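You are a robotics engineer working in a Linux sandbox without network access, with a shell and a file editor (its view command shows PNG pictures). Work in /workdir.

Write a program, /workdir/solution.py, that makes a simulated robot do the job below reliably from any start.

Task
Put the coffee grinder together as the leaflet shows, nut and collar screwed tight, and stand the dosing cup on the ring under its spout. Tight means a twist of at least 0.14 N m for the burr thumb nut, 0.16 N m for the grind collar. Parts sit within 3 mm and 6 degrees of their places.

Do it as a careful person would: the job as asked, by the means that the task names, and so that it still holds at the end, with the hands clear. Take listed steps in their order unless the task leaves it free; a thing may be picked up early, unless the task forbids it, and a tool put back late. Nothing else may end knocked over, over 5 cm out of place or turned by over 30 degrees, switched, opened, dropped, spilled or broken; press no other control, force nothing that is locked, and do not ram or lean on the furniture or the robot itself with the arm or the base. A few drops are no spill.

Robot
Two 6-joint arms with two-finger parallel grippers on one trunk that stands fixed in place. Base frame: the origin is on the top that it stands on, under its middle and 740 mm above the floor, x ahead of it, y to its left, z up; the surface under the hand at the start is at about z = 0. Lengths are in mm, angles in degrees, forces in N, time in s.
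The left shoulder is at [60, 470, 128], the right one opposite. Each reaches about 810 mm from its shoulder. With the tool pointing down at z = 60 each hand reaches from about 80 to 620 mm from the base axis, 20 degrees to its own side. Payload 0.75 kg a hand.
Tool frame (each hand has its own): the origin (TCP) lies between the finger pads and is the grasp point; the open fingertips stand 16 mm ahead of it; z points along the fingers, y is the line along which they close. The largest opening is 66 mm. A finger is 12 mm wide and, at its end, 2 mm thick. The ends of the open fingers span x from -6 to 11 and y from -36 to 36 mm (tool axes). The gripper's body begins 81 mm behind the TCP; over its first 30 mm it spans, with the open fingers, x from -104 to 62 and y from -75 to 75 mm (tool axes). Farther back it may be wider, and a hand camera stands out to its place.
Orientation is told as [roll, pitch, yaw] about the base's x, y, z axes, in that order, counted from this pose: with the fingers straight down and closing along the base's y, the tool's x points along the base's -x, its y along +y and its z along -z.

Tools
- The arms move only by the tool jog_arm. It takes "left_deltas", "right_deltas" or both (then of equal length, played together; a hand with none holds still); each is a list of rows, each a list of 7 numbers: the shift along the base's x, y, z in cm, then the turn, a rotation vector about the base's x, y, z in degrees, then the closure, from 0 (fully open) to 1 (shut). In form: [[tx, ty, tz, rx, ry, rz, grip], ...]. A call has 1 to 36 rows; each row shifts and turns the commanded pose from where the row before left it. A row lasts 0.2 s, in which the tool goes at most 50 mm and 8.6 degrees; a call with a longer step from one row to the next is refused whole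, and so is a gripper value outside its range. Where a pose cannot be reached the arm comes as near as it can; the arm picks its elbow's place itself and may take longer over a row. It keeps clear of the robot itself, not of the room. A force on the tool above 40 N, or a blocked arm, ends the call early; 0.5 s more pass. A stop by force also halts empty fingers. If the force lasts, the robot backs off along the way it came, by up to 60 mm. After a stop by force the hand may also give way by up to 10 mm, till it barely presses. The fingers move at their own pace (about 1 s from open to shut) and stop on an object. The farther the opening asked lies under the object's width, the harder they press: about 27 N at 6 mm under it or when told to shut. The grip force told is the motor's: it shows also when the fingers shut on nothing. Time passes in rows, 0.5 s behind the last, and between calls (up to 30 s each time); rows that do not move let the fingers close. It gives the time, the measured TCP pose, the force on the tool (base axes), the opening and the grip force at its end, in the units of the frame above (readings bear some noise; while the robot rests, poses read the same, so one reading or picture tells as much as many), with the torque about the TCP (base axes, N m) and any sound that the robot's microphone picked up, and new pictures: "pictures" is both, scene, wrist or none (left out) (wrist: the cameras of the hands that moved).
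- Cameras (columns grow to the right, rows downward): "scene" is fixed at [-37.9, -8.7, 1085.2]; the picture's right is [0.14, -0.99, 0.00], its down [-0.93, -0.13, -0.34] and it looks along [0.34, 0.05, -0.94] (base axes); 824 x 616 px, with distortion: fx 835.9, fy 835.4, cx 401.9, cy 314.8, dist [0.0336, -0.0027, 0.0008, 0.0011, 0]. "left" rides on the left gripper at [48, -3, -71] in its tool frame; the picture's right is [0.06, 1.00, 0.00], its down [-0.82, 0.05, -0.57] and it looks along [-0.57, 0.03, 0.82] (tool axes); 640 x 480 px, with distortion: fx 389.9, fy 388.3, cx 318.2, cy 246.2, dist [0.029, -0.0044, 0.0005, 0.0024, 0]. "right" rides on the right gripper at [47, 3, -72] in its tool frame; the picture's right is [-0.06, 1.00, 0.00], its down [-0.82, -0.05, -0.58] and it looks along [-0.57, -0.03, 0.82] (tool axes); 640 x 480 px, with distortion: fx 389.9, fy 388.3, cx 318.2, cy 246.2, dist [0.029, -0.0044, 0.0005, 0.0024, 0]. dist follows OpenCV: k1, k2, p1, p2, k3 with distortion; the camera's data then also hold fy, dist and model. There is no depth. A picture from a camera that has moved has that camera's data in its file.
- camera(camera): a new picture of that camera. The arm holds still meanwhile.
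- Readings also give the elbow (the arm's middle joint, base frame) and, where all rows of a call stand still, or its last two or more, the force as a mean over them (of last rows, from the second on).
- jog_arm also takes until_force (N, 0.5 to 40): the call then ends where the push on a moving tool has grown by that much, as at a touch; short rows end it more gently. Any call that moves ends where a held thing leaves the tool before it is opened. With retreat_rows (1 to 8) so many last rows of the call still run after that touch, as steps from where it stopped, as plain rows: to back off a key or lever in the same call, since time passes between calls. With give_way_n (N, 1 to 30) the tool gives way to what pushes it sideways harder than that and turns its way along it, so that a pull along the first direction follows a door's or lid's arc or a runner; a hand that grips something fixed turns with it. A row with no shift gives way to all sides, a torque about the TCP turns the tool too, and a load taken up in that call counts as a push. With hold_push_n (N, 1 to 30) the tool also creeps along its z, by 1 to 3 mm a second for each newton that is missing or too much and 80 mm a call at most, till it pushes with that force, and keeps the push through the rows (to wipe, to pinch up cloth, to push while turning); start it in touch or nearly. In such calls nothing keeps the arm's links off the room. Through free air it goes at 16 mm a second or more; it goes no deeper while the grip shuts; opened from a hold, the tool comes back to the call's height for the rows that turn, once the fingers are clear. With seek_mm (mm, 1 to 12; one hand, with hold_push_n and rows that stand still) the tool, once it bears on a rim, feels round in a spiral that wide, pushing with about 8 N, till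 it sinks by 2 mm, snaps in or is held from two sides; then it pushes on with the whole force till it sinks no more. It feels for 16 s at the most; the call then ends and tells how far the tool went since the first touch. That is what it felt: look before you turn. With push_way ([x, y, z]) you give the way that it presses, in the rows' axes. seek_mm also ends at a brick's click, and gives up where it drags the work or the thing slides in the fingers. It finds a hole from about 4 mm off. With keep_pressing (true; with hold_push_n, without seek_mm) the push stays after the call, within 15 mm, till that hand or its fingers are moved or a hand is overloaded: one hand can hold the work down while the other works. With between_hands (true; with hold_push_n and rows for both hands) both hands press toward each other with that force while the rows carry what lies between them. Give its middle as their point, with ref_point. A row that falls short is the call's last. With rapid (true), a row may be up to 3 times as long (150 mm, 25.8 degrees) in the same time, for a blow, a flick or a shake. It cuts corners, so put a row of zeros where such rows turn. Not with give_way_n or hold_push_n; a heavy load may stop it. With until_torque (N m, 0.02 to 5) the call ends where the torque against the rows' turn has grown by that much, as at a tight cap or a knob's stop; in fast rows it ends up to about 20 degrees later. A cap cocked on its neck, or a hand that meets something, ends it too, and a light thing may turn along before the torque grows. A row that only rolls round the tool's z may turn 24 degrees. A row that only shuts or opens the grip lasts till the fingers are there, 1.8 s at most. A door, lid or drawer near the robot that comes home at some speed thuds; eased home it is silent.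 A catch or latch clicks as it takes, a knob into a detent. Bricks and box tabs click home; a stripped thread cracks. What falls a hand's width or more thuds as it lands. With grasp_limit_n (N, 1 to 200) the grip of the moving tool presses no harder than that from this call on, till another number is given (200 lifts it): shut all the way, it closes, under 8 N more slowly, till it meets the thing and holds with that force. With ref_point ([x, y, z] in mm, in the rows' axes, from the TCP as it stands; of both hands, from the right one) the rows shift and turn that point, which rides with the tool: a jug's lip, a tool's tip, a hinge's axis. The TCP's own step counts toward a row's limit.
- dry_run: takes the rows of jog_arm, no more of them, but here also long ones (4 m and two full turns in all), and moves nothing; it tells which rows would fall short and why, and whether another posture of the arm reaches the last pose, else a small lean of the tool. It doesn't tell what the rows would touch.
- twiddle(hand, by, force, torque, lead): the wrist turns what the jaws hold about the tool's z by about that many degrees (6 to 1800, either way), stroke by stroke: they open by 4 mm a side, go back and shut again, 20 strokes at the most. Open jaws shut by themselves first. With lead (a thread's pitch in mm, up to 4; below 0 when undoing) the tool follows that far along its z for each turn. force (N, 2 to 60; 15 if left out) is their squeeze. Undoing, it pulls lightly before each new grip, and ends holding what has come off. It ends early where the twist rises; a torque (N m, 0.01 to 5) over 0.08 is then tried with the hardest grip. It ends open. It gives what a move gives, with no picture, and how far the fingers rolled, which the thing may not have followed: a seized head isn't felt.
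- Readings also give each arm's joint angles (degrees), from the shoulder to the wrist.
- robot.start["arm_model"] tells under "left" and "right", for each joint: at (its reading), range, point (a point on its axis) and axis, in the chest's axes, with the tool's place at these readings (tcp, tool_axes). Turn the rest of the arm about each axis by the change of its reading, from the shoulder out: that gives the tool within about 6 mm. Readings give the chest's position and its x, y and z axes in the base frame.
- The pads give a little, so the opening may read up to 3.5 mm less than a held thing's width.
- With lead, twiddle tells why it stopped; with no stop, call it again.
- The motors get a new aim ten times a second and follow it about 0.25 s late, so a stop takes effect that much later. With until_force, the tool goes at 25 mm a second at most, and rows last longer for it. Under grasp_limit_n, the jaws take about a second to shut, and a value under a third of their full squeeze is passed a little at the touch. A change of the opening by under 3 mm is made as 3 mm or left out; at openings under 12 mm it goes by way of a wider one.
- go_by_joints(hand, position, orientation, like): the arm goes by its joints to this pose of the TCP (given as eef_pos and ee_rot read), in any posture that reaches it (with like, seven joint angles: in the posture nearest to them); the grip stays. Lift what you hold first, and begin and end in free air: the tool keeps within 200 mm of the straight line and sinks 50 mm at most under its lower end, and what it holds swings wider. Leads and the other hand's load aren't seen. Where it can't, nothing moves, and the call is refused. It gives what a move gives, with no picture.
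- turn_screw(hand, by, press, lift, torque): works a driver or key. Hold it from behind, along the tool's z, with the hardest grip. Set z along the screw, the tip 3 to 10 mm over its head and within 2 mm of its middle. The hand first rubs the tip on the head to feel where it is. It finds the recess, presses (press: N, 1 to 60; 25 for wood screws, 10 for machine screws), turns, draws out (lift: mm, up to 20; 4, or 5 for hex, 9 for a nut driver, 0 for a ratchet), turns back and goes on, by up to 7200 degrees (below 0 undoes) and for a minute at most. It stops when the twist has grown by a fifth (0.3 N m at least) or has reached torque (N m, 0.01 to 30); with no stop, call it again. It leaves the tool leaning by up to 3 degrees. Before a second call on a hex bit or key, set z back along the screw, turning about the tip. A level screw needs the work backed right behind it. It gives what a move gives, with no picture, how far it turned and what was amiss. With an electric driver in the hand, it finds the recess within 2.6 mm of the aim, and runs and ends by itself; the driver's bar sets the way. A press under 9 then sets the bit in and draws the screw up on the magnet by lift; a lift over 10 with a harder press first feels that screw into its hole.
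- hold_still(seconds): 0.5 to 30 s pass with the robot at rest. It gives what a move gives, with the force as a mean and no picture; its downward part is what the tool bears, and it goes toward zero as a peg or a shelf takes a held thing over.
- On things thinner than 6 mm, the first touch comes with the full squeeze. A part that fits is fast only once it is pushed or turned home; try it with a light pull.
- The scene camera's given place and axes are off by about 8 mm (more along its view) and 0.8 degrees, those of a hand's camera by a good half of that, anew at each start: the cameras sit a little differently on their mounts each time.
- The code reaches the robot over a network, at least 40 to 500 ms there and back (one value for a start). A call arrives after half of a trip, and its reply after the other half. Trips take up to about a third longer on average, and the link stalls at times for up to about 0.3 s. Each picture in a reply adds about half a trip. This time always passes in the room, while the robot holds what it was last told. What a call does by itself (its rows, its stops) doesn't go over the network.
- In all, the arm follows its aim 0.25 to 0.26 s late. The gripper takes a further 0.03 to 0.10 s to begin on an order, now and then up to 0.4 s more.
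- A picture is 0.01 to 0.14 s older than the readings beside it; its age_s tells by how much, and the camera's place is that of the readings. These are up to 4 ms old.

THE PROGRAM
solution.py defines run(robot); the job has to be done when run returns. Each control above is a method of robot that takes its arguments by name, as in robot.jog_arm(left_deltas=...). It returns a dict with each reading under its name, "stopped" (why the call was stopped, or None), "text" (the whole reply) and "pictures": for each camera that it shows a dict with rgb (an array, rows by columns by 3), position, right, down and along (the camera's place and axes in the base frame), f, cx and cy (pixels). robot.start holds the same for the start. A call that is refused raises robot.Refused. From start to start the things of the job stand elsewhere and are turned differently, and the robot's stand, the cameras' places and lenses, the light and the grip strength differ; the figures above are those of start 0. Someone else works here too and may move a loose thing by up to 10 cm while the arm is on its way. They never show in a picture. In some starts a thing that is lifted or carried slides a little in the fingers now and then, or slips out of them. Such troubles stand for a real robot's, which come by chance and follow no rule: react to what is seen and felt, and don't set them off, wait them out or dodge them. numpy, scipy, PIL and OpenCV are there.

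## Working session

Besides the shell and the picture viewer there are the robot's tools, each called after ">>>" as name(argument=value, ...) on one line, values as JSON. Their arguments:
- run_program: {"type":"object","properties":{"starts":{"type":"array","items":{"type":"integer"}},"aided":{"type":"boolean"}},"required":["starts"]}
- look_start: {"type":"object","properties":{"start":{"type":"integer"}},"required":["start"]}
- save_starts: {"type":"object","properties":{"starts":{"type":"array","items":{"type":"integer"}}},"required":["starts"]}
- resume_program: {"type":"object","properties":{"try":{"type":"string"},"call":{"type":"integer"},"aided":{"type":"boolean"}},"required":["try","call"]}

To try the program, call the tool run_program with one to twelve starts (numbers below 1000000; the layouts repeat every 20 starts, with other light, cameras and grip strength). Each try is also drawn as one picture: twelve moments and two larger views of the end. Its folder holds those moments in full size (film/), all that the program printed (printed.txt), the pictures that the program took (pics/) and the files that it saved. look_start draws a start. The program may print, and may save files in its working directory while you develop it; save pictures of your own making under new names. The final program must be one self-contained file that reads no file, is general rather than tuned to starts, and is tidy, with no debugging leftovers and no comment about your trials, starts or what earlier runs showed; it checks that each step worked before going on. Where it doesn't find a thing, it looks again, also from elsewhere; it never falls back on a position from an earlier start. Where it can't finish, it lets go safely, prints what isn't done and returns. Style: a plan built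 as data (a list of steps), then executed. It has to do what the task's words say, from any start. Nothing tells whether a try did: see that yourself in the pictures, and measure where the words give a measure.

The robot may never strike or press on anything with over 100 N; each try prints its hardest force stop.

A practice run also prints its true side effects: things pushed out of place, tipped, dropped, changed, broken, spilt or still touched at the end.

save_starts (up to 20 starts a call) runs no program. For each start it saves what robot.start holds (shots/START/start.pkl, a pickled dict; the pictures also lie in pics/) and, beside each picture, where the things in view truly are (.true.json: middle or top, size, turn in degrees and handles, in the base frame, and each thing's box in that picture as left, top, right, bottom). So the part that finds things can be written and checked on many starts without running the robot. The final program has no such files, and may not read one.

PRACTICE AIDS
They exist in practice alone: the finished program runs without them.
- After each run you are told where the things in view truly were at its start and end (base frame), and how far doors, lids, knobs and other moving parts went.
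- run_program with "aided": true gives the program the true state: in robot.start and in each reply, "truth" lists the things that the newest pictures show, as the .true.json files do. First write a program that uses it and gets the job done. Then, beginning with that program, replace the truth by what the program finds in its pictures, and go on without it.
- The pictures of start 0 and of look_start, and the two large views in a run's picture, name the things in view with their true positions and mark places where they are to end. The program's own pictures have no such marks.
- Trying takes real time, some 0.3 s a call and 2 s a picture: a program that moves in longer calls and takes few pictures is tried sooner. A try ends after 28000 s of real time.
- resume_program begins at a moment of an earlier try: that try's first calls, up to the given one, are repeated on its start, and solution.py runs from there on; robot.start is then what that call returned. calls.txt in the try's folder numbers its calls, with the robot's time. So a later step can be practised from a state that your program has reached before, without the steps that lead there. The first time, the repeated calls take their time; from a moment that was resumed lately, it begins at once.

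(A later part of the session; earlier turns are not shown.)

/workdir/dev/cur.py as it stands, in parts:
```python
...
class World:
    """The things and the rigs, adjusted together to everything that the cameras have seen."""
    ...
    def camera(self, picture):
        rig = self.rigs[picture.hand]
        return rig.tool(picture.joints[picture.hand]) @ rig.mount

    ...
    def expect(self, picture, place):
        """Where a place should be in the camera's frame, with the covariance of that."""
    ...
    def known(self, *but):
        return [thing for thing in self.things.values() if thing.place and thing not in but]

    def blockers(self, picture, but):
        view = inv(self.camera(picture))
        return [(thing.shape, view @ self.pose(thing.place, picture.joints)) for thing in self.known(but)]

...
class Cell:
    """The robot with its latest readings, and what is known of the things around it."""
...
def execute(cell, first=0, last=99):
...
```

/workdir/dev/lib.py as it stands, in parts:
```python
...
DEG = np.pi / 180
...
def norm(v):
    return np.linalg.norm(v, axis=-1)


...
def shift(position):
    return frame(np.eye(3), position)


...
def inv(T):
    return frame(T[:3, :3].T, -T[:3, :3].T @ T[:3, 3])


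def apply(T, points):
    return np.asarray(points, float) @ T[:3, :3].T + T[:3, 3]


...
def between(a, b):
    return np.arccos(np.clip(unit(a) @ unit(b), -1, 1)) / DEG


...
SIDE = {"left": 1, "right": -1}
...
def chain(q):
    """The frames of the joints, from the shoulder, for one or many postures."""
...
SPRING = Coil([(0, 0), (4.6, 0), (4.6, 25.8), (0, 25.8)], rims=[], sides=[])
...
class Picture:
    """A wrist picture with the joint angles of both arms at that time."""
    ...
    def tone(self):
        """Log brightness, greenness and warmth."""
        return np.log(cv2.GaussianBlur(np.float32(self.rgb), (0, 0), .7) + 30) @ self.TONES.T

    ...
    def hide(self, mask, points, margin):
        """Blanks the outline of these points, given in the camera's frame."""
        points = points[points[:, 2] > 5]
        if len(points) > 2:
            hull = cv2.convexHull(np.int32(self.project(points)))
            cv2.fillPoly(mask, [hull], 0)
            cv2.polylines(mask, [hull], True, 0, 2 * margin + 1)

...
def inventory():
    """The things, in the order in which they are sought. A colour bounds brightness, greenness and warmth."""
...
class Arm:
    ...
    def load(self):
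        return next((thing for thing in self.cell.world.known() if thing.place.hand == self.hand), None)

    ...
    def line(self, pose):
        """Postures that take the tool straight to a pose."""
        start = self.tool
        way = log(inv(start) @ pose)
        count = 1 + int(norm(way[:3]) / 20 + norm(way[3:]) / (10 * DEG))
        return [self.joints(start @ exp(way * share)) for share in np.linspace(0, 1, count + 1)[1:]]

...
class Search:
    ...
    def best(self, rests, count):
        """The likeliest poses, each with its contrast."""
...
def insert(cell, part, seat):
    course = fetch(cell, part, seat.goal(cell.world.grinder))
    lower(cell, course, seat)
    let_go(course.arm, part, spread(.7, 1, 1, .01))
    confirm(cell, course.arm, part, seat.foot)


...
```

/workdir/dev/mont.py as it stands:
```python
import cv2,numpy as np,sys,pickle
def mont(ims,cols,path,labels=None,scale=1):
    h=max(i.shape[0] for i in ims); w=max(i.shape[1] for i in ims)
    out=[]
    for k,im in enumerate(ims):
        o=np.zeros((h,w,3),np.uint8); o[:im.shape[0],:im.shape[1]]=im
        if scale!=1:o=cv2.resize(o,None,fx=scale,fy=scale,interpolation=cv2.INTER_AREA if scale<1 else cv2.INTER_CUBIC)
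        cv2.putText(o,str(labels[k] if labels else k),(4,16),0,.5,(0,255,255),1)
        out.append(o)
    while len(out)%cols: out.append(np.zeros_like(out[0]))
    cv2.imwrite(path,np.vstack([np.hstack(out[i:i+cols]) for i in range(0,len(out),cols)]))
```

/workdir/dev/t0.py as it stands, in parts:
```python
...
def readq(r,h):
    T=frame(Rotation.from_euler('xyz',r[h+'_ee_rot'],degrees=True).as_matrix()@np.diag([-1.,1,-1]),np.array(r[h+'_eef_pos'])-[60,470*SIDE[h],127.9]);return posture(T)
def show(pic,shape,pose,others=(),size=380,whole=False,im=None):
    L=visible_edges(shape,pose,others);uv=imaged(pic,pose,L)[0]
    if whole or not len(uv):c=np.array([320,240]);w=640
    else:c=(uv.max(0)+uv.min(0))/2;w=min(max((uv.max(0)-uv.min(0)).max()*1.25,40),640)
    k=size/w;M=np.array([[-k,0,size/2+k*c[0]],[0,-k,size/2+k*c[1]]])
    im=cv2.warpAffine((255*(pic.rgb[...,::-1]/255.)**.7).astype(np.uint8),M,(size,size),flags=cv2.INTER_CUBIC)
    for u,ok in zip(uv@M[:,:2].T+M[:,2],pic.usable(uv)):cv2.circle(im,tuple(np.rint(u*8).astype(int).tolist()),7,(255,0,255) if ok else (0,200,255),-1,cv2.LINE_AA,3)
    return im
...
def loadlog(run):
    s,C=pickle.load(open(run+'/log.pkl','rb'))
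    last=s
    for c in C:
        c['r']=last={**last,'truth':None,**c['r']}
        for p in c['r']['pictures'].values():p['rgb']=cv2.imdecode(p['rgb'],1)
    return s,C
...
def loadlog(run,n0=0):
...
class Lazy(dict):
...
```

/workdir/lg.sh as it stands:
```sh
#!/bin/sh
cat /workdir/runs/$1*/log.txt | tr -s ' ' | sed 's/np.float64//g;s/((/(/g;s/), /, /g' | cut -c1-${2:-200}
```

View /workdir/pics/a.png

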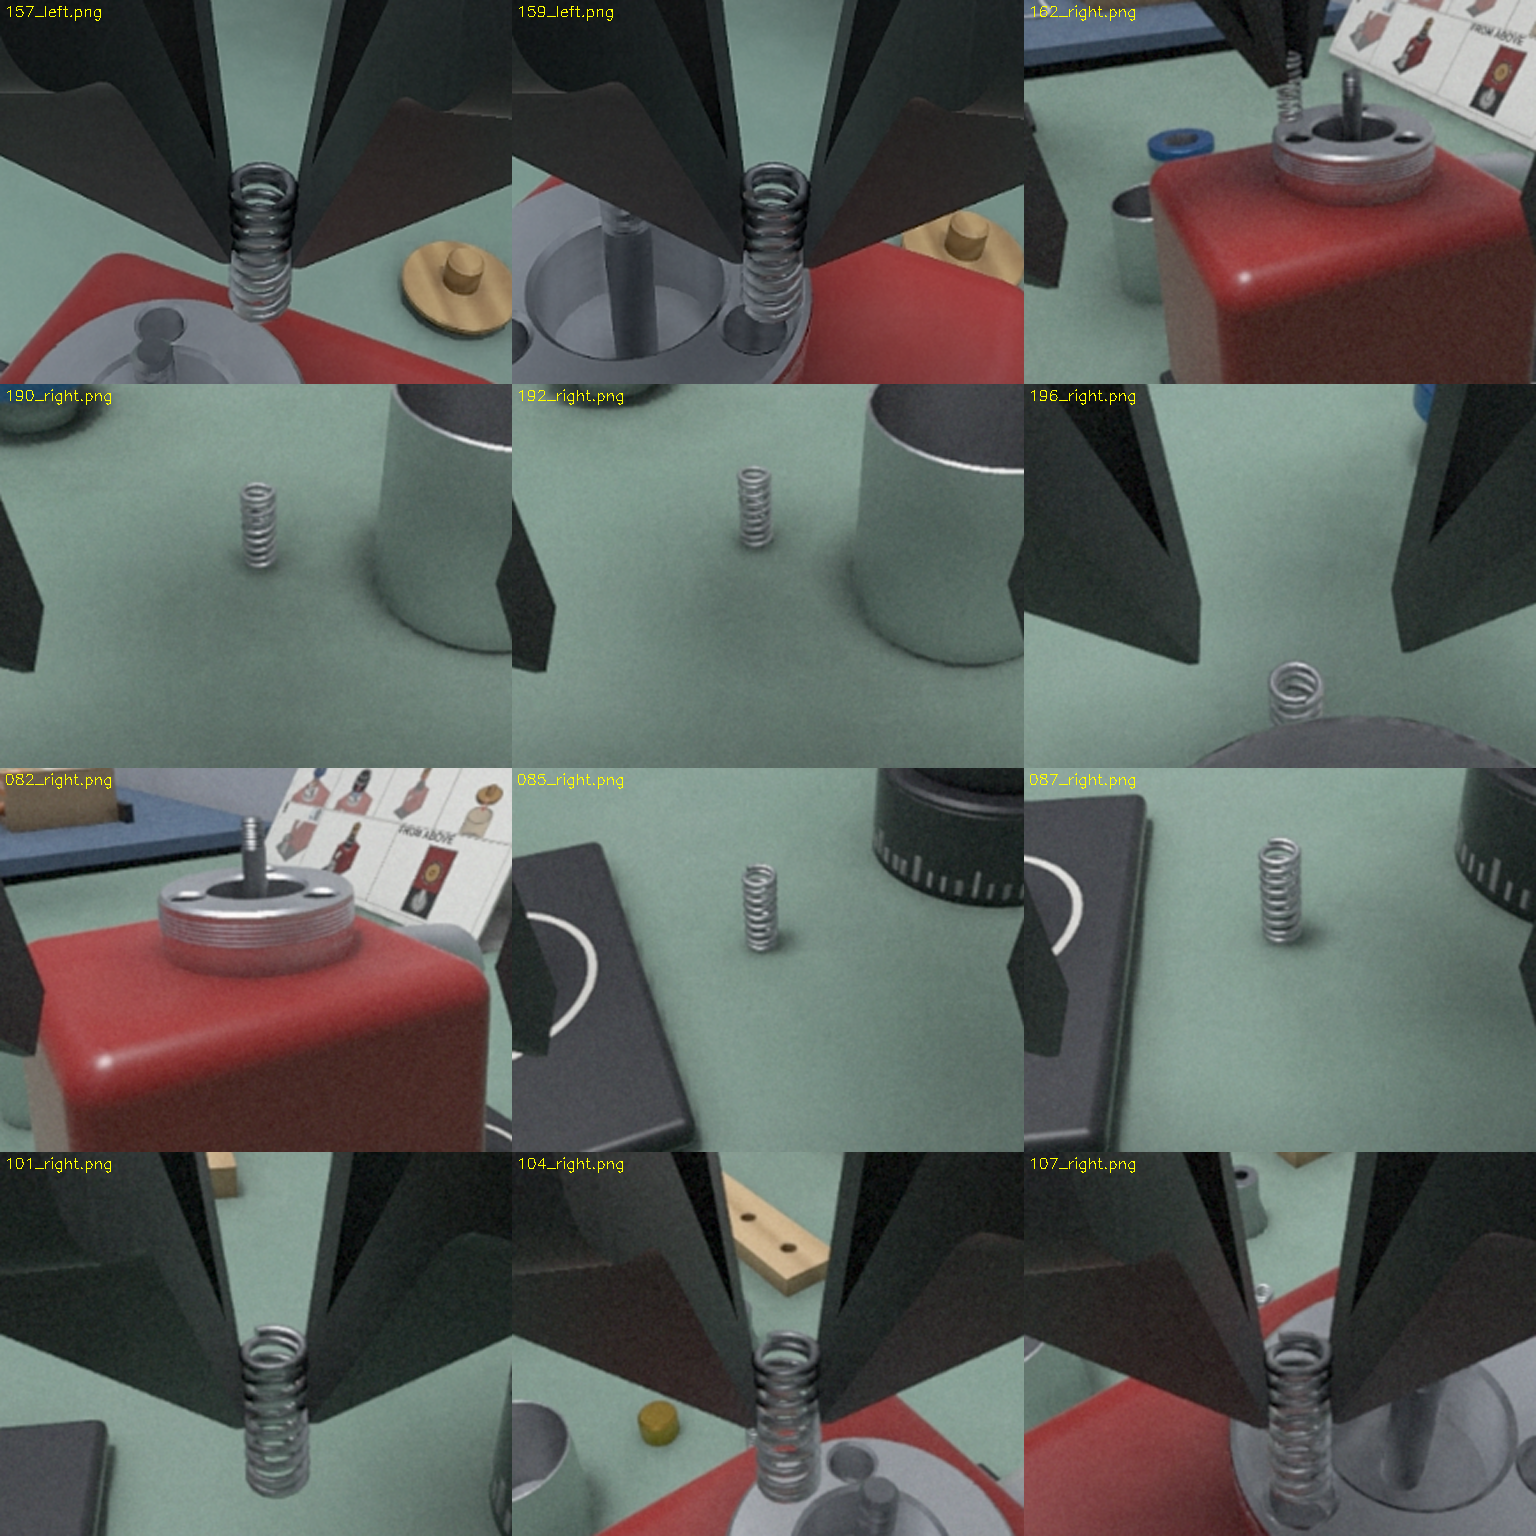

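```bash
cd /workdir && python3 - <<'E'
import cv2,numpy as np,glob,sys
sys.path.insert(0,'dev')
from mont import mont
ims=[];L=[]
for k in (94,101,104,107,126,154,157,159):
    f=glob.glob('runs/029_start3/pics/%03d_*.png'%k)[0];im=cv2.imread(f)[::-1,::-1]
    im=im[240:400,260:380];im=cv2.resize((255*(im/255.)**.6).astype(np.uint8),None,fx=3.2,fy=3.2,interpolation=cv2.INTER_CUBIC)
    for y in range(0,512,64):cv2.line(im,(0,y),(60,y),(0,255,255),1)
    ims.append(im);L.append(f[-13:])
mont(ims,4,'pics/a.png',labels=L)
E
cat > dev/tr.py <<'E'
from t0 import *
s,C=loadlog(sys.argv[1]);name=sys.argv[2]
for i,c in enumerate(C[int(sys.argv[3]):int(sys.argv[4])],int(sys.argv[3])+1):
    r=c['r']
    for t in r.get('truth') or []:
        if name in t['name'] and t['centre'][2]>40:
            for h in SIDE:
                T=shift([60,470*SIDE[h],127.9])@chain(readq(r,h))[-1];p=apply(inv(T),t['centre'])
                if norm(p)<60:print(i,round(r['t'],1),h,p,'tilt',t['tilt'],'tooltilt',round(between(T[:3,2],-Z),1),r[h+'_width'])
E
cd dev && python3 tr.py 029_start3 spring 60 160
```

```text
78 158.9 right [10.27  1.01 24.51] tilt 1 tooltilt 28.7 8.8
79 159.8 right [10.35  1.12 24.13] tilt 1 tooltilt 28.7 8.8
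80 165.0 right [  7.31 -10.69  23.83] tilt 9 tooltilt 18.9 8.8
81 165.8 right [  7.48 -11.17  22.67] tilt 9 tooltilt 18.8 8.8
82 168.1 right [  7.08 -10.46  22.43] tilt 18 tooltilt 10.7 8.8
83 169.1 right [  7.51 -10.27  22.86] tilt 18 tooltilt 10.7 8.8
84 169.9 right [  7.49 -10.27  22.76] tilt 18 tooltilt 10.7 8.8
85 173.0 right [  6.9  -10.84  22.82] tilt 18 tooltilt 10.7 8.8
86 173.8 right [  6.9  -10.84  22.82] tilt 18 tooltilt 10.7 8.8
87 176.9 right [  7.   -10.76  22.8 ] tilt 18 tooltilt 10.8 8.8
88 178.1 right [  7.33 -10.82  22.07] tilt 23 tooltilt 5.1 8.8
89 179.3 right [  7.03 -11.5   22.29] tilt 23 tooltilt 5.0 8.8
90 180.7 right [  6.45 -11.02  22.08] tilt 23 tooltilt 5.4 8.8
91 181.9 right [  6.5  -10.98  22.19] tilt 23 tooltilt 5.5 8.8
92 182.9 right [  7.19 -10.7   23.  ] tilt 22 tooltilt 5.7 8.8
93 183.9 right [  7.08 -11.01  22.16] tilt 20 tooltilt 5.9 8.8
94 184.9 right [  6.8  -10.5   22.65] tilt 19 tooltilt 6.5 8.8
95 186.3 right [  6.16 -10.71  22.7 ] tilt 17 tooltilt 5.9 8.8
96 195.8 right [  4.05 -10.16  19.89] tilt 4 tooltilt 5.5 8.8
97 198.2 right [  3.77 -10.96  19.4 ] tilt 3 tooltilt 4.7 8.8
98 199.3 right [  3.71 -10.07  19.56] tilt 3 tooltilt 4.4 8.8
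99 201.9 right [-6.73 -7.91 19.95] tilt 3 tooltilt 1.4 8.8
100 202.7 right [-6.83 -7.67 19.67] tilt 3 tooltilt 1.3 8.8
124 243.3 left [-0.6  -4.74 18.72] tilt 0 tooltilt 16.3 8.8
125 244.1 left [-0.69 -3.74 18.11] tilt 0 tooltilt 16.4 8.8
126 249.3 left [-0.54 -4.9  18.08] tilt 1 tooltilt 16.4 8.8
127 250.1 left [-0.32 -4.88 18.85] tilt 1 tooltilt 16.4 8.8
128 252.3 left [ 0.07 -4.18 18.58] tilt 4 tooltilt 19.6 8.8
129 253.1 left [ 0.02 -4.21 18.71] tilt 4 tooltilt 19.6 8.8
130 255.0 left [-0.06 -4.23 19.07] tilt 4 tooltilt 19.6 8.8
131 257.4 left [-0.22 -4.26 18.5 ] tilt 4 tooltilt 19.7 8.8
132 258.2 left [-0.28 -4.29 18.63] tilt 4 tooltilt 19.7 8.8
133 261.0 left [-0.54 -4.49 18.22] tilt 4 tooltilt 19.8 8.8
134 262.0 left [ 0.03 -4.46 18.26] tilt 5 tooltilt 20.7 8.8
135 263.0 left [ 0.2  -3.98 18.42] tilt 5 tooltilt 21.0 8.8
136 263.9 left [ 0.28 -4.98 17.94] tilt 5 tooltilt 21.3 8.8
137 265.0 left [ 0.07 -4.39 18.13] tilt 5 tooltilt 21.4 8.8
138 266.2 left [-0.18 -4.35 18.31] tilt 5 tooltilt 21.2 8.8
139 267.2 left [ 0.6  -4.13 18.56] tilt 5 tooltilt 21.4 8.8
140 268.2 left [-0.21 -3.98 18.43] tilt 5 tooltilt 21.4 8.8
141 269.4 left [ 0.01 -4.47 18.57] tilt 5 tooltilt 21.3 8.8
142 270.6 left [-0.29 -4.24 18.44] tilt 5 tooltilt 21.2 8.8
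143 271.6 left [ 0.07 -4.18 18.48] tilt 5 tooltilt 20.9 8.8
144 273.0 left [-0.09 -4.36 18.88] tilt 5 tooltilt 21.2 8.8
145 275.6 left [-0.16 -4.06 18.67] tilt 6 tooltilt 21.9 8.8
146 292.8 left [-0.35 -4.24 17.74] tilt 5 tooltilt 22.9 8.8
147 293.8 left [-0.35 -4.24 17.74] tilt 5 tooltilt 22.9 8.8
148 294.9 left [-0.47 -1.27 18.91] tilt 5 tooltilt 22.9 17.2
149 296.9 left [-11.93   6.98  31.5 ] tilt 0 tooltilt 20.3 16.8
150 298.5 left [-13.41   7.7   32.23] tilt 0 tooltilt 20.2 66.0
151 299.3 left [-13.31   7.77  32.5 ] tilt 0 tooltilt 20.2 66.0
152 302.5 left [-26.95  14.93  36.  ] tilt 0 tooltilt 17.2 66.0
```

View /workdir/pics/a.png

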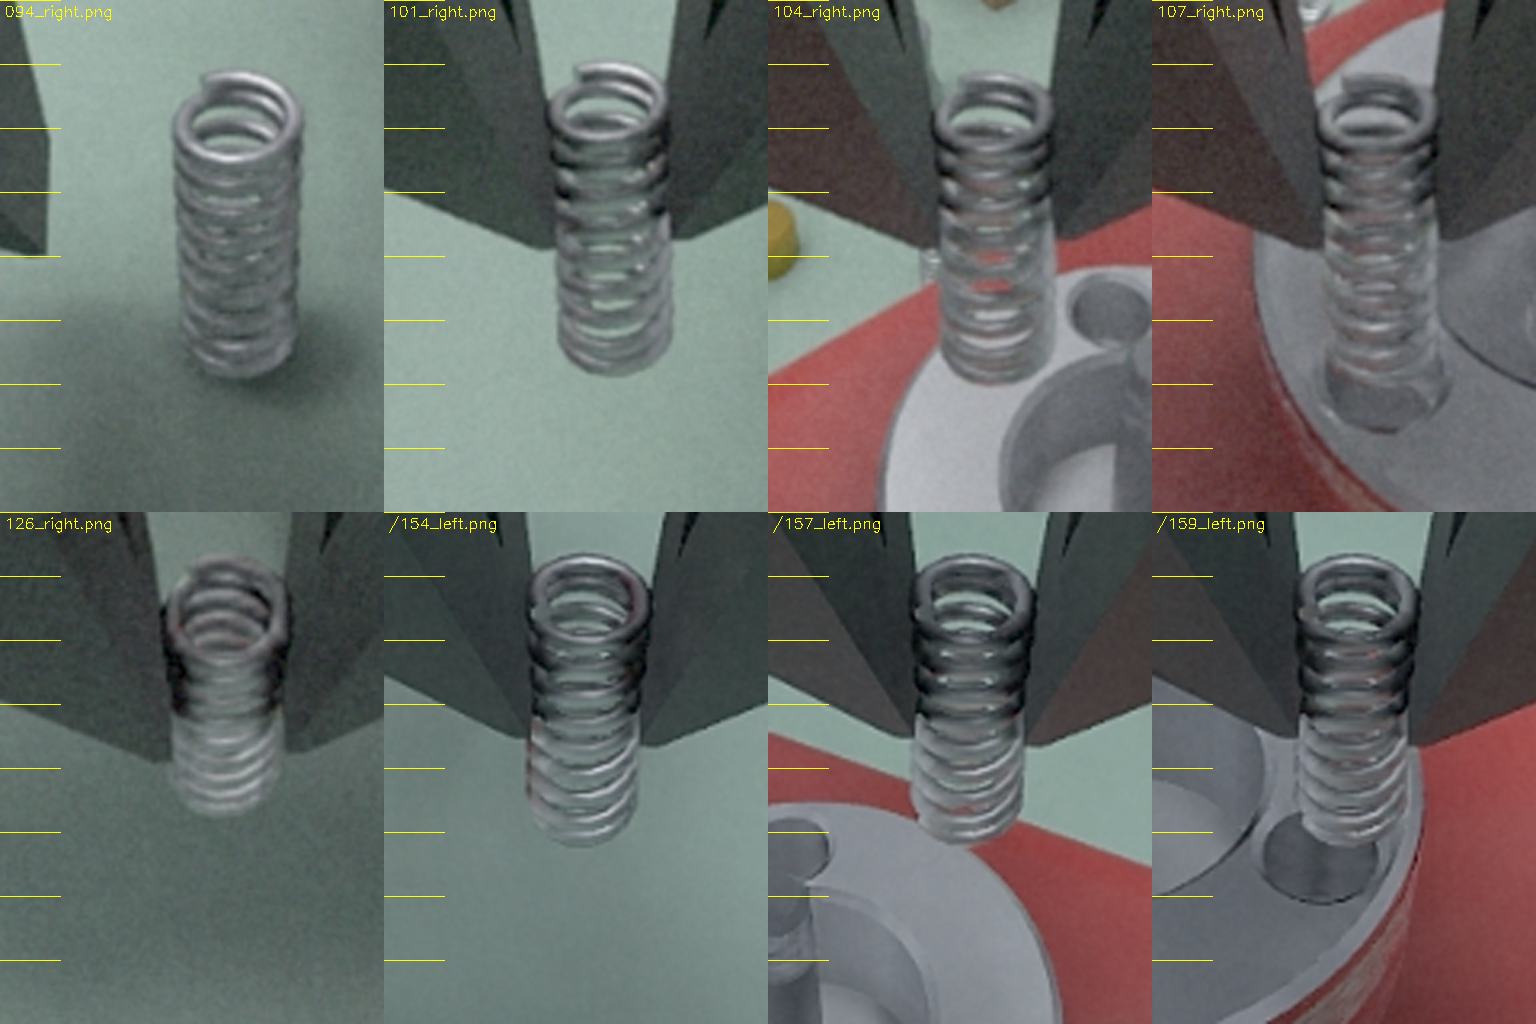

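```bash
cd /workdir && for s in 0 1 2; do echo "#### $s"; ./lg.sh 029_start$s 150 | grep -B1 "^ moved\|TROUBLE\|FORGET\|seek\|lined" | grep -v "^--\|same" | head -60; done
```

```text
#### 0
 lined up [ -0.69 23.52 154.3 ] T: inG true [ -0.2 23. 167. ] est [ -0.8 23.6 167.2] tilt 2 yaw 130.0
 follow left spring 2 [(0.73, 6.7, 44, (0.75, 6.1, 44)]
 moved [-0.55 -1.13 0.02 -0.93 -0.84 -0. ]
 lined up [-21.24 -11.79 153.86] T: inG true [-21.4 -12.2 167. ] est [-21.2 -11.8 166.8] tilt 2 yaw 154.0
 lined up [ 21.8 -11.19 154.42] T: inG true [ 21.6 -11.7 168. ] est [ 21.6 -11.2 167.3] tilt 1 yaw 117.0
 lined up [ 1.33 -1.1 176. ] T: inG true [ 0.9 -2. 194. ] est [ 1.3 -1.1 193. ] tilt 1 yaw 15.0
 lined up [ -0.68 -0.3 176.56] T: inG true [ -0. -1. 184.] est [ -0.6 -0.3 184.1] tilt 1 yaw -133.0
 follow left grinder [(0.62, 3.5, 74, (0.68, 1.5, 74)]
 moved [-1.52 -1.1 0.86 -0.46 0.66 0.26]
 lined up [ -0.69 -0.96 181.43] T: inG true [ -0.1 -2. 197. ] est [ -0.7 -1.1 196.3] tilt 0 yaw 102.0
 STOP left stopped in row 10 (left hand): it sank and bears again, or is held from two sides; the commanded pose is now the measured one ["left joints
 seek -> [ 3.42 1.72 133.89] ['the left tool went since the first touch: [1.4, -3.1, -5.0]', 'stopped in row 10 (left hand): it sank and bears again, 
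TROUBLE the ring burr does not go in
 follow left ring burr [(0.69, 8.1, 123, (0.55, 1.0, 114)]
 moved [-2.02 0.04 3.56 1.48 2.7 -0. ]
 follow right ring burr [(0.75, 5.4, 108, (0.76, 0.8, 108)]
 moved [-3.76 1.05 1.02 -1.38 -1.05 -0. ]
 lined up [ -4.87 1.77 183.99] T: inG true [ -3. 0.1 199. ] est [ -5.2 2.2 198.8] tilt 2 yaw 76.0
 STOP left stopped in row 10 (left hand): it sank and bears again, or is held from two sides; the commanded pose is now the measured one ["left joints
 seek -> [ 1.83 1.39 139.7 ] ['the left tool went since the first touch: [0.1, -1.8, -5.6]', 'stopped in row 10 (left hand): it sank and bears again, 
 lined up [ -0.8 -3.09 201.93] T: inG true [ -1.1 -3.9 229. ] est [ -0.9 -3.1 227.7] tilt 1 yaw -65.0
 lined up [ 0.71 -0.58 195.6 ] T: inG true [ -0. -1. 230.] est [ 0.8 -0.5 229.6] tilt 0 yaw 179.0
 lined up [ -0.45 -0.8 251.87] T: inG true [ -0.1 -2. 266. ] est [ -0.4 -0.8 265.9] tilt 1 yaw 168.0
 follow right cup [(0.74, 5.8, 119, (0.76, 1.5, 119)]
 moved [-0.7 -0.08 0.52 -0.97 1.71 -0. ]
 follow left cup [(0.77, 3.2, 80, (0.78, 0.4, 80)]
 moved [ 0.53 -0.07 0.2 1.22 -1.4 0. ]
 lined up [ 2.21 -148.34 12.93] T: inG true [ 1.8 -150.1 42. ] est [ 2.8 -149. 41.8] tilt 1 yaw 112.0
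#### 1
 follow left spring 1 [(0.65, 3.6, 21, (0.7, 1.4, 20)]
 moved [ 1.42 -0.45 0.77 0.43 -7.85 -0. ]
 lined up [ -0.33 24.08 154.85] T: inG true [ 0.9 22.5 166. ] est [ -0.5 24.5 167.7] tilt 9 yaw -81.0
 STOP left stopped in row 10 (left hand): it sank and bears again, or is held from two sides; the commanded pose is now the measured one ["left joints
 seek -> [ 0.08 23.97 134.59] ['the left tool went since the first touch: [0.2, 0.1, -7.2]', 'stopped in row 10 (left hand): it sank and bears again, 
 follow left spring 2 [(0.79, 2.6, 22, (0.82, 1.7, 21)]
 moved [ 0.7 0.94 -0.92 0.06 4.36 -0. ]
 lined up [-21.04 -11.66 158.3 ] T: inG true [-20.5 -13.9 170. ] est [-21. -11.6 171.2] tilt 1 yaw -16.0
 follow left spring 3 [(0.73, 6.2, 20, (0.7, 1.3, 31)]
 moved [-3.83 -0.46 -3.44 -1.42 -2.39 -0.01]
 lined up [ 20.39 -11.83 145.56] T: inG true [ 21.1 -13.3 166. ] est [ 20.2 -11.2 158.4] tilt 1 yaw 73.0
 STOP left stopped in row 10 (left hand): it sank and bears again, or is held from two sides; the commanded pose is now the measured one ["left joints
 seek -> [ 20.51 -12.01 125.05] ['the left tool went since the first touch: [-0.7, 0.4, -12.7]', 'stopped in row 10 (left hand): it sank and bears aga
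TROUBLE the spring 3 does not go in
 follow left spring 3 [(0.5, 2.3, 29, (0.78, 1.9, 22)]
 moved [ 4.31 0.5 5.09 2.39 -7.43 -0.01]
 follow left spring 3 [(0.73, 1.5, 22, (0.78, 0.7, 17)]
 moved [ 2.14 0.89 1.65 1.58 -2.25 -0. ]
 lined up [ 21.6 -12.06 158.7 ] T: inG true [ 21.1 -13.3 170. ] est [ 21.3 -12.1 171.6] tilt 9 yaw 39.0
 STOP left stopped in row 10 (left hand): it sank and bears again, or is held from two sides; the commanded pose is now the measured one ["left joints
 seek -> [ 21.38 -11.77 135.02] ['the left tool went since the first touch: [-0.1, 1.7, -6.7]', 'stopped in row 10 (left hand): it sank and bears agai
 lined up [ 0.97 1.32 176.42] T: inG true [ 1.5 0.1 194. ] est [ 0.9 1.2 193.4] tilt 0 yaw -149.0
 press [ 0. 0. 123.9] -> [ 0.04 -0.46 129.29] 17.0 [8.3, -9.5, 2.6]
 seek -> [ 0.19 -1.88 125.29] ['the left tool went since the first touch: [-1.5, 0.8, -1.7]']
 follow right thumb nut [None, None]
 lined up [ 0.04 -1.06 175.19] T: inG true [ -0.7 -2.2 184. ] est [ 0.1 -1.1 182.7] tilt 0 yaw -155.0
STROKE left 10 184
TROUBLE the left arm cannot reach that far
STROKE left 10 184
TROUBLE the left arm cannot reach that far
STROKE left 10 184
TROUBLE the left arm cannot reach that far
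STROKE left 10 184
TROUBLE the left arm cannot reach that far
STROKE left 10 184
TROUBLE the left arm cannot reach that far
STROKE left 10 184
TROUBLE the left arm cannot reach that far
#### 2
 lined up [ 0.25 23.43 148.91] T: inG true [ -0.5 23.3 163. ] est [ 0.3 23.5 161.8] tilt 1 yaw -169.0
 follow right spring 2 [(0.81, 4.6, 22, (0.81, 1.9, 22)]
 moved [ 0.31 0.04 1.97 0.03 -9.77 -0. ]
 lined up [-22.7 -11.57 154.27] T: inG true [-23.4 -12.5 166. ] est [-22.6 -12. 167.2] tilt 11 yaw 62.0
 STOP right stopped in row 10 (right hand): it sank and bears again, or is held from two sides; the commanded pose is now the measured one ["right joi
 seek -> [-23.05 -8.41 135.92] ['the right tool went since the first touch: [1.8, 1.2, -5.5]', 'stopped in row 10 (right hand): it sank and bears agai
TROUBLE the right arm cannot reach that far
 follow right spring 2 [(0.76, 4.4, 24, (0.83, 1.8, 23)]
 moved [ 0.53 0.09 1.79 0. -10.17 0. ]
 follow right spring 2 [(0.81, 4.3, 21, (0.82, 2.0, 20)]
 moved [ 0.64 -0.39 2.23 0.78 -10.39 -0.01]
 lined up [-23.34 -12.55 156.43] T: inG true [-21.4 -12.7 169. ] est [-21.2 -11.6 169.1] tilt 1 yaw 150.0
 STOP right stopped in row 10 (right hand): it sank and bears again, or is held from two sides; the commanded pose is now the measured one ["right joi
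 seek -> [-23.82 -12.15 134.08] ['the right tool went since the first touch: [-0.2, 1.3, -6.1]', 'stopped in row 10 (right hand): it sank and bears ag
 follow right spring 2 [(0.67, 1.4, 33, (0.73, 0.6, 25)]
 moved [ 1.91 -0.03 -0.94 -1.28 1.92 0. ]
 lined up [ 20.31 -12.82 155.31] T: inG true [ 20.7 -14.1 169. ] est [ 20. -12.8 168.2] tilt 2 yaw 158.0
 lined up [ -0.66 0.36 176.11] T: inG true [ -1.1 -0.7 193. ] est [ -0.6 0.3 193.1] tilt 1 yaw 131.0
 follow right thumb nut [(0.46, 6.4, 26, (0.48, 3.7, 29)]
 lined up [ 0.17 -0.65 176.98] T: inG true [ -0.2 -1.8 185. ] est [ 0.2 -0.7 184.5] tilt 1 yaw 102.0
STROKE left 10 168
TROUBLE the left arm cannot reach that far
STROKE left 10 168
TROUBLE the left arm cannot reach that far
STROKE left 10 168
TROUBLE the left arm cannot reach that far
STROKE left 10 168
TROUBLE the left arm cannot reach that far
STROKE left 10 168
TROUBLE the left arm cannot reach that far
STROKE left 10 168
TROUBLE the left arm cannot reach that far
```

```bash
cd /workdir && cp dev/cur.py dev/cur29.py && cat > dev/rp.py <<'E'
"rp.py RUN module: replays a run and stores what each follow saw"
import sys,os,pickle,importlib;sys.path.insert(0,'/workdir/dev');os.chdir('/tmp')
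import t0,numpy as np
M=importlib.import_module(sys.argv[2]);s,C=t0.loadlog(sys.argv[1])
class End(Exception):pass
class R:
    start=s;Refused=KeyError;n=0
    def __getattr__(self,name):
        def f(**kw):
            if R.n>=len(C) or C[R.n]['name']!=name:raise End
            R.n+=1;return C[R.n-1]['r']
        return f
out=[];old=M.World.follow
def follow(w,pic,thing,least=.5):
    seen,cov=w.expect(pic,thing.place);others=[(type(a).__name__,t.name,b) for t,(a,b) in zip(w.known(thing),w.blockers(pic,thing))];held=thing.place.hand
    f=old(w,pic,thing,least);p=C[R.n-1]['r']['pictures'][pic.hand]
    out.append(dict(n=R.n,name=thing.name,hand=pic.hand,held=held,seen=seen,cov=cov,after=w.expect(pic,thing.place)[0],support=f and f.support,cam=w.camera(pic),mount=w.rigs[pic.hand].mount,others=others,data=dict(p),free=np.packbits(pic.free),truth=C[R.n-1]['r'].get('truth')))
    return f
M.World.follow=follow;M.keep=lambda *a:None
try:M.execute(M.Cell(R()))
except End:pass
pickle.dump(out,open('/workdir/dev/F_%s.pkl'%sys.argv[1],'wb'));print(len(out),R.n,len(C))
E
cd dev; export OMP_NUM_THREADS=1; time (python3 rp.py 029_start0 cur29 & python3 rp.py 029_start1 cur29; wait; python3 rp.py 029_start2 cur29 & python3 rp.py 029_start3 cur29; wait)
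```

```text
Not done screw the thumb nut tight the left arm cannot reach that far
75 256 256
done
170 850 850
Not done put the second spring into its pocket the spring 2 is not where it was
49 286 286
Not done screw the thumb nut tight the left arm cannot reach that far
87 309 309
real	2m13.897s
user	3m28.873s
sys	0m2.523s
```

```bash
cd /workdir/dev && cat > f1.py <<'E'
from t0 import *
def loadF(*runs):
    F=[]
    for r in runs:
        for e in pickle.load(open('/workdir/dev/F_%s.pkl'%r,'rb')):e['run']=r;F.append(e)
    return F
def pic(e):
    p=Picture(Lazy(e['data']),e['hand'],None);p.free=np.unpackbits(e['free']).reshape(480,640);return p
if __name__=='__main__':
    F=[e for e in loadF('029_start0','029_start1','029_start2') if 'spring' in e['name'] and not e['held'] and norm(e['seen'][:3,3])<125 and (e['cam']@e['seen'])[2,3]<5]
    print(len(F));mont([show(pic(e),SPRING,e['after'],size=500) for e in F[1:12:2]],3,'/workdir/pics/a.png')
E
python3 f1.py
```

```text
11
```

View /workdir/pics/a.png

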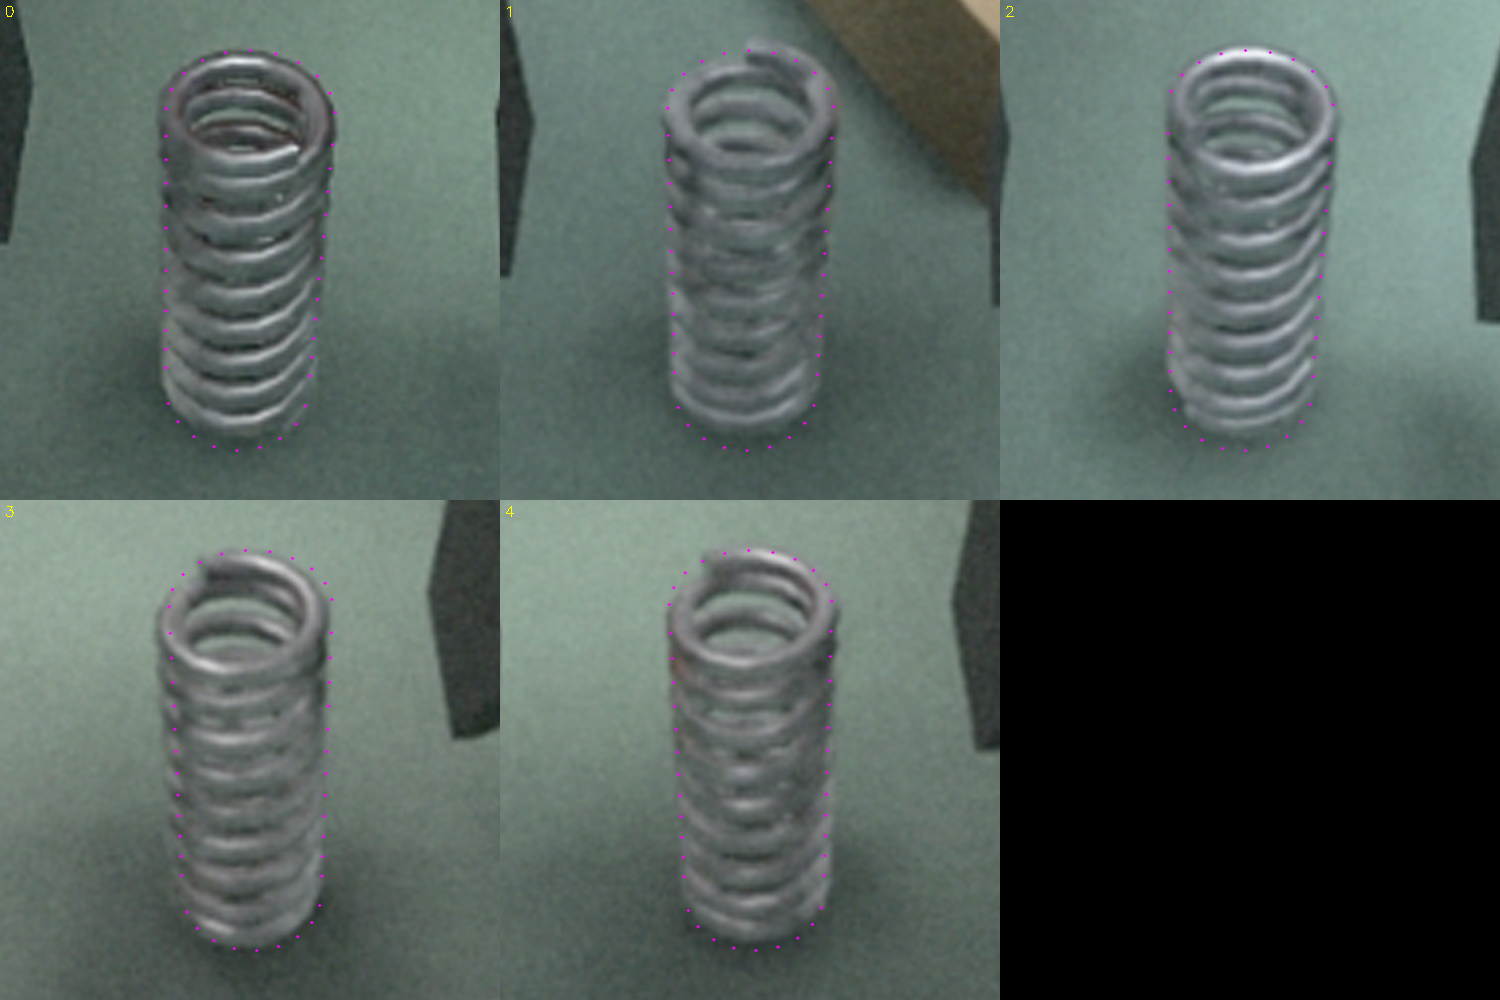

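```bash
cd /workdir/dev && cat > f2.py <<'E'
from f1 import *
TH={t.name:t for t in inventory()}
def hp(p):
    g=p.tone[...,0];return g-cv2.GaussianBlur(g,(0,0),3)
for run in sys.argv[1:]:
    F=loadF(run);ref=None
    for e in F:
        if e['held']!=e['hand'] : 
            if not e['held'] and ref and e['name']==ref[0]['name']:ref=None
            continue
        p=pic(e)
        if ref is None or ref[0]['name']!=e['name']:
            m=np.ones((480,640),np.uint8);p.hide(m,apply(e['after'],TH[e['name']].shape.skin),0);m=cv2.dilate(1-m,np.ones((3,3)))&p.free
            ref=e,hp(p),np.argwhere(m)[:,::-1];continue
        a=ref[1][ref[2][:,1],ref[2][:,0]];b=hp(p);best=[]
        for dx,dy in product(np.arange(-3,3.1,.5),np.arange(-14,14.1,.5)):
            v=cv2.remap(b,np.float32(ref[2]+(dx,dy))[None],None,cv2.INTER_LINEAR)[0];best.append((round(np.corrcoef(a,v)[0,1],2),dx,dy))
        print(run,e['n'],e['name'],'best',[float(x) for x in max(best)],'zero',[b[0] for b in best if b[1]==0==b[2]][0])
E
python3 f2.py 029_start0 029_start1 029_start2 029_start3
```

```text
029_start0 118 spring 1 best [0.75, 0.0, 0.0] zero 0.75
029_start0 122 spring 1 best [0.71, 0.0, 0.0] zero 0.71
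029_start0 154 spring 2 best [0.75, 0.0, 0.0] zero 0.75
029_start0 157 spring 2 best [0.71, 0.5, 0.0] zero 0.71
029_start0 193 spring 3 best [0.82, 0.0, 0.0] zero 0.82
029_start0 197 spring 3 best [0.79, 0.0, 0.0] zero 0.79
029_start0 231 cone burr best [0.85, 0.0, 0.0] zero 0.85
029_start0 233 cone burr best [0.84, 0.0, 0.0] zero 0.84
029_start0 264 thumb nut best [0.81, 0.0, 0.0] zero 0.81
029_start0 267 thumb nut best [0.77, 0.5, 0.0] zero 0.77Traceback (most recent call last):
  File "/workdir/dev/f2.py", line 17, in <module>
    v=cv2.remap(b,np.float32(ref[2]+(dx,dy))[None],None,cv2.INTER_LINEAR)[0];best.append((round(np.corrcoef(a,v)[0,1],2),dx,dy))
      ~~~~~~~~~^^^^^^^^^^^^^^^^^^^^^^^^^^^^^^^^^^^^^^^^^^^^^^^^^^^^^^^^^^
cv2.error: OpenCV(4.12.0) /io/opencv/modules/imgproc/src/imgwarp.cpp:1713: error: (-215:Assertion failed) dst.cols < SHRT_MAX && dst.rows < SHRT_MAX && src.cols < SHRT_MAX && src.rows < SHRT_MAX in function 'remap'
```

```bash
cd /workdir/dev && sed -i 's/np.argwhere(m)\[:,::-1\];continue/np.argwhere(m)[::1+int(m.sum())\/\/6000,::-1];continue/' f2.py && python3 f2.py 029_start0 029_start1 029_start2 029_start3 | tail -n +11
```

```text
029_start0 521 ring burr best [0.63, 0.0, -0.5] zero 0.59
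029_start0 523 ring burr best [0.62, 0.0, -0.5] zero 0.6
029_start0 540 ring burr best [0.26, 0.5, -1.5] zero 0.04
029_start0 542 ring burr best [0.24, 0.5, -1.0] zero 0.13
029_start0 580 collar best [0.81, 0.0, 0.0] zero 0.81
029_start0 769 hopper best [0.25, 0.0, 0.0] zero 0.25
029_start0 771 hopper best [0.26, -0.5, 0.0] zero 0.25
029_start0 801 lid best [0.55, 0.5, 0.5] zero 0.54
029_start0 803 lid best [0.62, 0.5, 0.5] zero 0.61
029_start0 831 cup best [0.52, 0.5, 0.0] zero 0.51
029_start0 833 cup best [0.45, 0.5, -0.5] zero 0.44
029_start0 841 cup best [0.41, 0.5, -0.5] zero 0.39
029_start1 79 spring 1 best [0.54, 0.0, 0.0] zero 0.54
029_start1 82 spring 1 best [0.67, 0.0, 0.0] zero 0.67
029_start1 115 spring 2 best [0.86, 0.0, 0.0] zero 0.86
029_start1 119 spring 2 best [0.88, 0.0, 0.0] zero 0.88
029_start1 151 spring 3 best [0.65, 0.0, 0.0] zero 0.65
029_start1 153 spring 3 best [0.64, -0.5, 0.0] zero 0.63
029_start1 166 spring 3 best [0.71, -0.5, 0.0] zero 0.7
029_start1 168 spring 3 best [0.54, 0.0, 0.0] zero 0.54
029_start1 203 cone burr best [0.77, 0.0, 0.0] zero 0.77
029_start1 205 cone burr best [0.73, 0.0, 0.0] zero 0.73
029_start1 241 thumb nut best [0.82, 0.0, 0.0] zero 0.82
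029_start1 243 thumb nut best [0.74, 0.0, 0.0] zero 0.74
029_start2 81 spring 1 best [0.58, -0.5, 0.0] zero 0.57
029_start2 83 spring 1 best [0.56, 0.0, 0.0] zero 0.56
029_start2 114 spring 2 best [0.73, 0.5, 0.0] zero 0.73
029_start2 117 spring 2 best [0.61, -0.5, -0.5] zero 0.54
029_start2 130 spring 2 best [0.21, -1.5, 2.5] zero 0.07
029_start2 151 spring 2 best [0.9, 0.0, 0.0] zero 0.9
029_start2 175 spring 2 best [0.64, 1.0, 0.0] zero 0.62
029_start2 178 spring 2 best [0.48, 0.5, -0.5] zero 0.41
029_start2 211 spring 3 best [0.51, 0.5, 0.0] zero 0.51
029_start2 213 spring 3 best [0.52, 0.5, 0.0] zero 0.52
029_start2 251 cone burr best [0.84, 0.0, 0.0] zero 0.84
029_start2 253 cone burr best [0.82, 0.0, 0.0] zero 0.82
029_start2 288 thumb nut best [0.57, 0.0, 0.5] zero 0.56
029_start2 291 thumb nut best [0.26, -0.5, 0.5] zero 0.24
029_start3 81 spring 1 best [0.74, 0.0, -3.0] zero -0.31
029_start3 84 spring 1 best [0.44, 0.0, -3.0] zero -0.17
029_start3 100 spring 1 best [0.24, 2.5, -5.5] zero 0.12
029_start3 127 spring 1 best [0.71, 0.0, 0.0] zero 0.71
029_start3 129 spring 1 best [0.72, 0.0, 0.0] zero 0.72
```

```bash
cd /workdir/dev && ls ../runs/029_start0 | head -40 | tr '\n' ' '; cat ../runs/029_start0/printed.txt | head; cat > tq.py <<'E'
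from t0 import *
s,C=loadlog(sys.argv[1]);h=sys.argv[2];last=None;line=[]
for i,c in enumerate(C[int(sys.argv[3]):int(sys.argv[4])],int(sys.argv[3])+1):
    r=c['r'];q=readq(r,h)[5]/DEG;y=[t.get('yaw') for t in r.get('truth') or [] if sys.argv[5] in t['name']]
    line.append('%d:q%.0f w%.1f T%.2f y%s'%(i,q,r[h+'_width'],r[h+'_ft_torque'][2],y and int(y[0])))
print(' | '.join(line))
E
python3 tq.py 029_start0 right 365 392 nut; python3 tq.py 029_start0 right 474 504 nut;  python3 tq.py 029_start0 right 728 754 collar
```

```text
calls.txt film film.png log.pkl log.txt pics printed.txt s1.pkl s10.pkl s11.pkl s12.pkl s13.pkl s14.pkl s2.pkl s3.pkl s4.pkl s5.pkl s6.pkl s7.pkl s8.pkl s9.pkl solution.py done
366:q139 w19.2 T0.05 y-51 | 367:q139 w30.0 T0.02 y-52 | 368:q-75 w30.0 T-0.04 y-52 | 369:q-140 w30.0 T-0.05 y-52 | 370:q-140 w30.0 T-0.02 y-52 | 371:q-141 w30.0 T0.01 y-52 | 372:q-141 w18.9 T0.03 y-51 | 373:q73 w18.9 T0.06 y95 | 374:q139 w18.9 T0.04 y29 | 375:q139 w29.7 T0.03 y28 | 376:q-74 w29.7 T-0.02 y28 | 377:q-140 w29.7 T-0.02 y28 | 378:q-140 w29.7 T-0.01 y28 | 379:q-140 w29.7 T-0.01 y28 | 380:q-140 w18.9 T0.00 y29 | 381:q73 w18.9 T0.02 y176 | 382:q139 w18.9 T0.02 y111 | 383:q139 w30.0 T-0.02 y111 | 384:q-75 w30.0 T-0.02 y111 | 385:q-141 w30.0 T0.03 y111 | 386:q-141 w30.0 T0.00 y111 | 387:q-141 w30.0 T-0.02 y111 | 388:q-141 w30.0 T-0.01 y111 | 389:q-141 w19.2 T0.00 y112 | 390:q74 w19.2 T0.06 y-102 | 391:q140 w19.2 T0.01 y-168 | 392:q140 w30.0 T-0.04 y-168
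475:q132 w18.9 T0.02 y2 | 476:q139 w18.9 T0.05 y-6 | 477:q140 w30.0 T0.03 y-6 | 478:q-74 w30.0 T-0.03 y-6 | 479:q-140 w30.0 T0.00 y-6 | 480:q-140 w30.0 T-0.02 y-6 | 481:q-140 w18.9 T-0.03 y-5 | 482:q-132 w18.9 T0.07 y-13 | 483:q-124 w18.9 T0.02 y-21 | 484:q-116 w18.9 T0.03 y-29 | 485:q-109 w18.9 T0.04 y-36 | 486:q-100 w18.9 T0.05 y-44 | 487:q-92 w18.9 T0.02 y-52 | 488:q-84 w18.9 T0.05 y-60 | 489:q-76 w18.9 T0.09 y-68 | 490:q-68 w18.9 T0.03 y-76 | 491:q-61 w18.9 T0.07 y-84 | 492:q-53 w18.9 T0.07 y-92 | 493:q-45 w18.9 T0.02 y-100 | 494:q-37 w18.9 T0.06 y-108 | 495:q-29 w18.9 T0.14 y-115 | 496:q-21 w18.9 T0.16 y-117 | 497:q-13 w18.9 T0.18 y-119 | 498:q-5 w18.9 T0.24 y-121 | 499:q3 w19.2 T0.17 y-121 | 500:q11 w18.9 T0.16 y-121 | 501:q11 w30.0 T-0.01 y-121 | 502:q11 w30.0 T-0.01 y-121 | 503:q11 w66.0 T0.05 y-121 | 504:q11 w66.0 T-0.01 y-121
729:q-140 w66.0 T0.00 y80 | 730:q-140 w66.0 T0.01 y80 | 731:q-140 w66.0 T0.03 y80 | 732:q-140 w66.0 T-0.01 y80 | 733:q-140 w66.0 T0.03 y80 | 734:q-140 w56.1 T-0.02 y80 | 735:q-132 w56.1 T0.07 y72 | 736:q-124 w56.1 T0.06 y64 | 737:q-116 w56.1 T0.08 y56 | 738:q-108 w56.1 T0.03 y48 | 739:q-100 w56.1 T0.09 y40 | 740:q-92 w56.1 T0.06 y32 | 741:q-84 w56.1 T0.06 y24 | 742:q-76 w56.1 T0.12 y16 | 743:q-68 w56.1 T0.12 y8 | 744:q-60 w56.1 T0.09 y0 | 745:q-52 w56.1 T0.07 y-8 | 746:q-44 w56.1 T0.11 y-16 | 747:q-36 w56.1 T0.10 y-24 | 748:q-28 w56.1 T0.06 y-33 | 749:q-21 w56.1 T0.13 y-40 | 750:q-13 w56.1 T0.25 y-48 | 751:q-5 w55.8 T0.30 y-56 | 752:q-5 w66.0 T-0.01 y-56 | 753:q-5 w66.0 T-0.08 y-56 | 754:q-5 w66.0 T-0.04 y-56
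```

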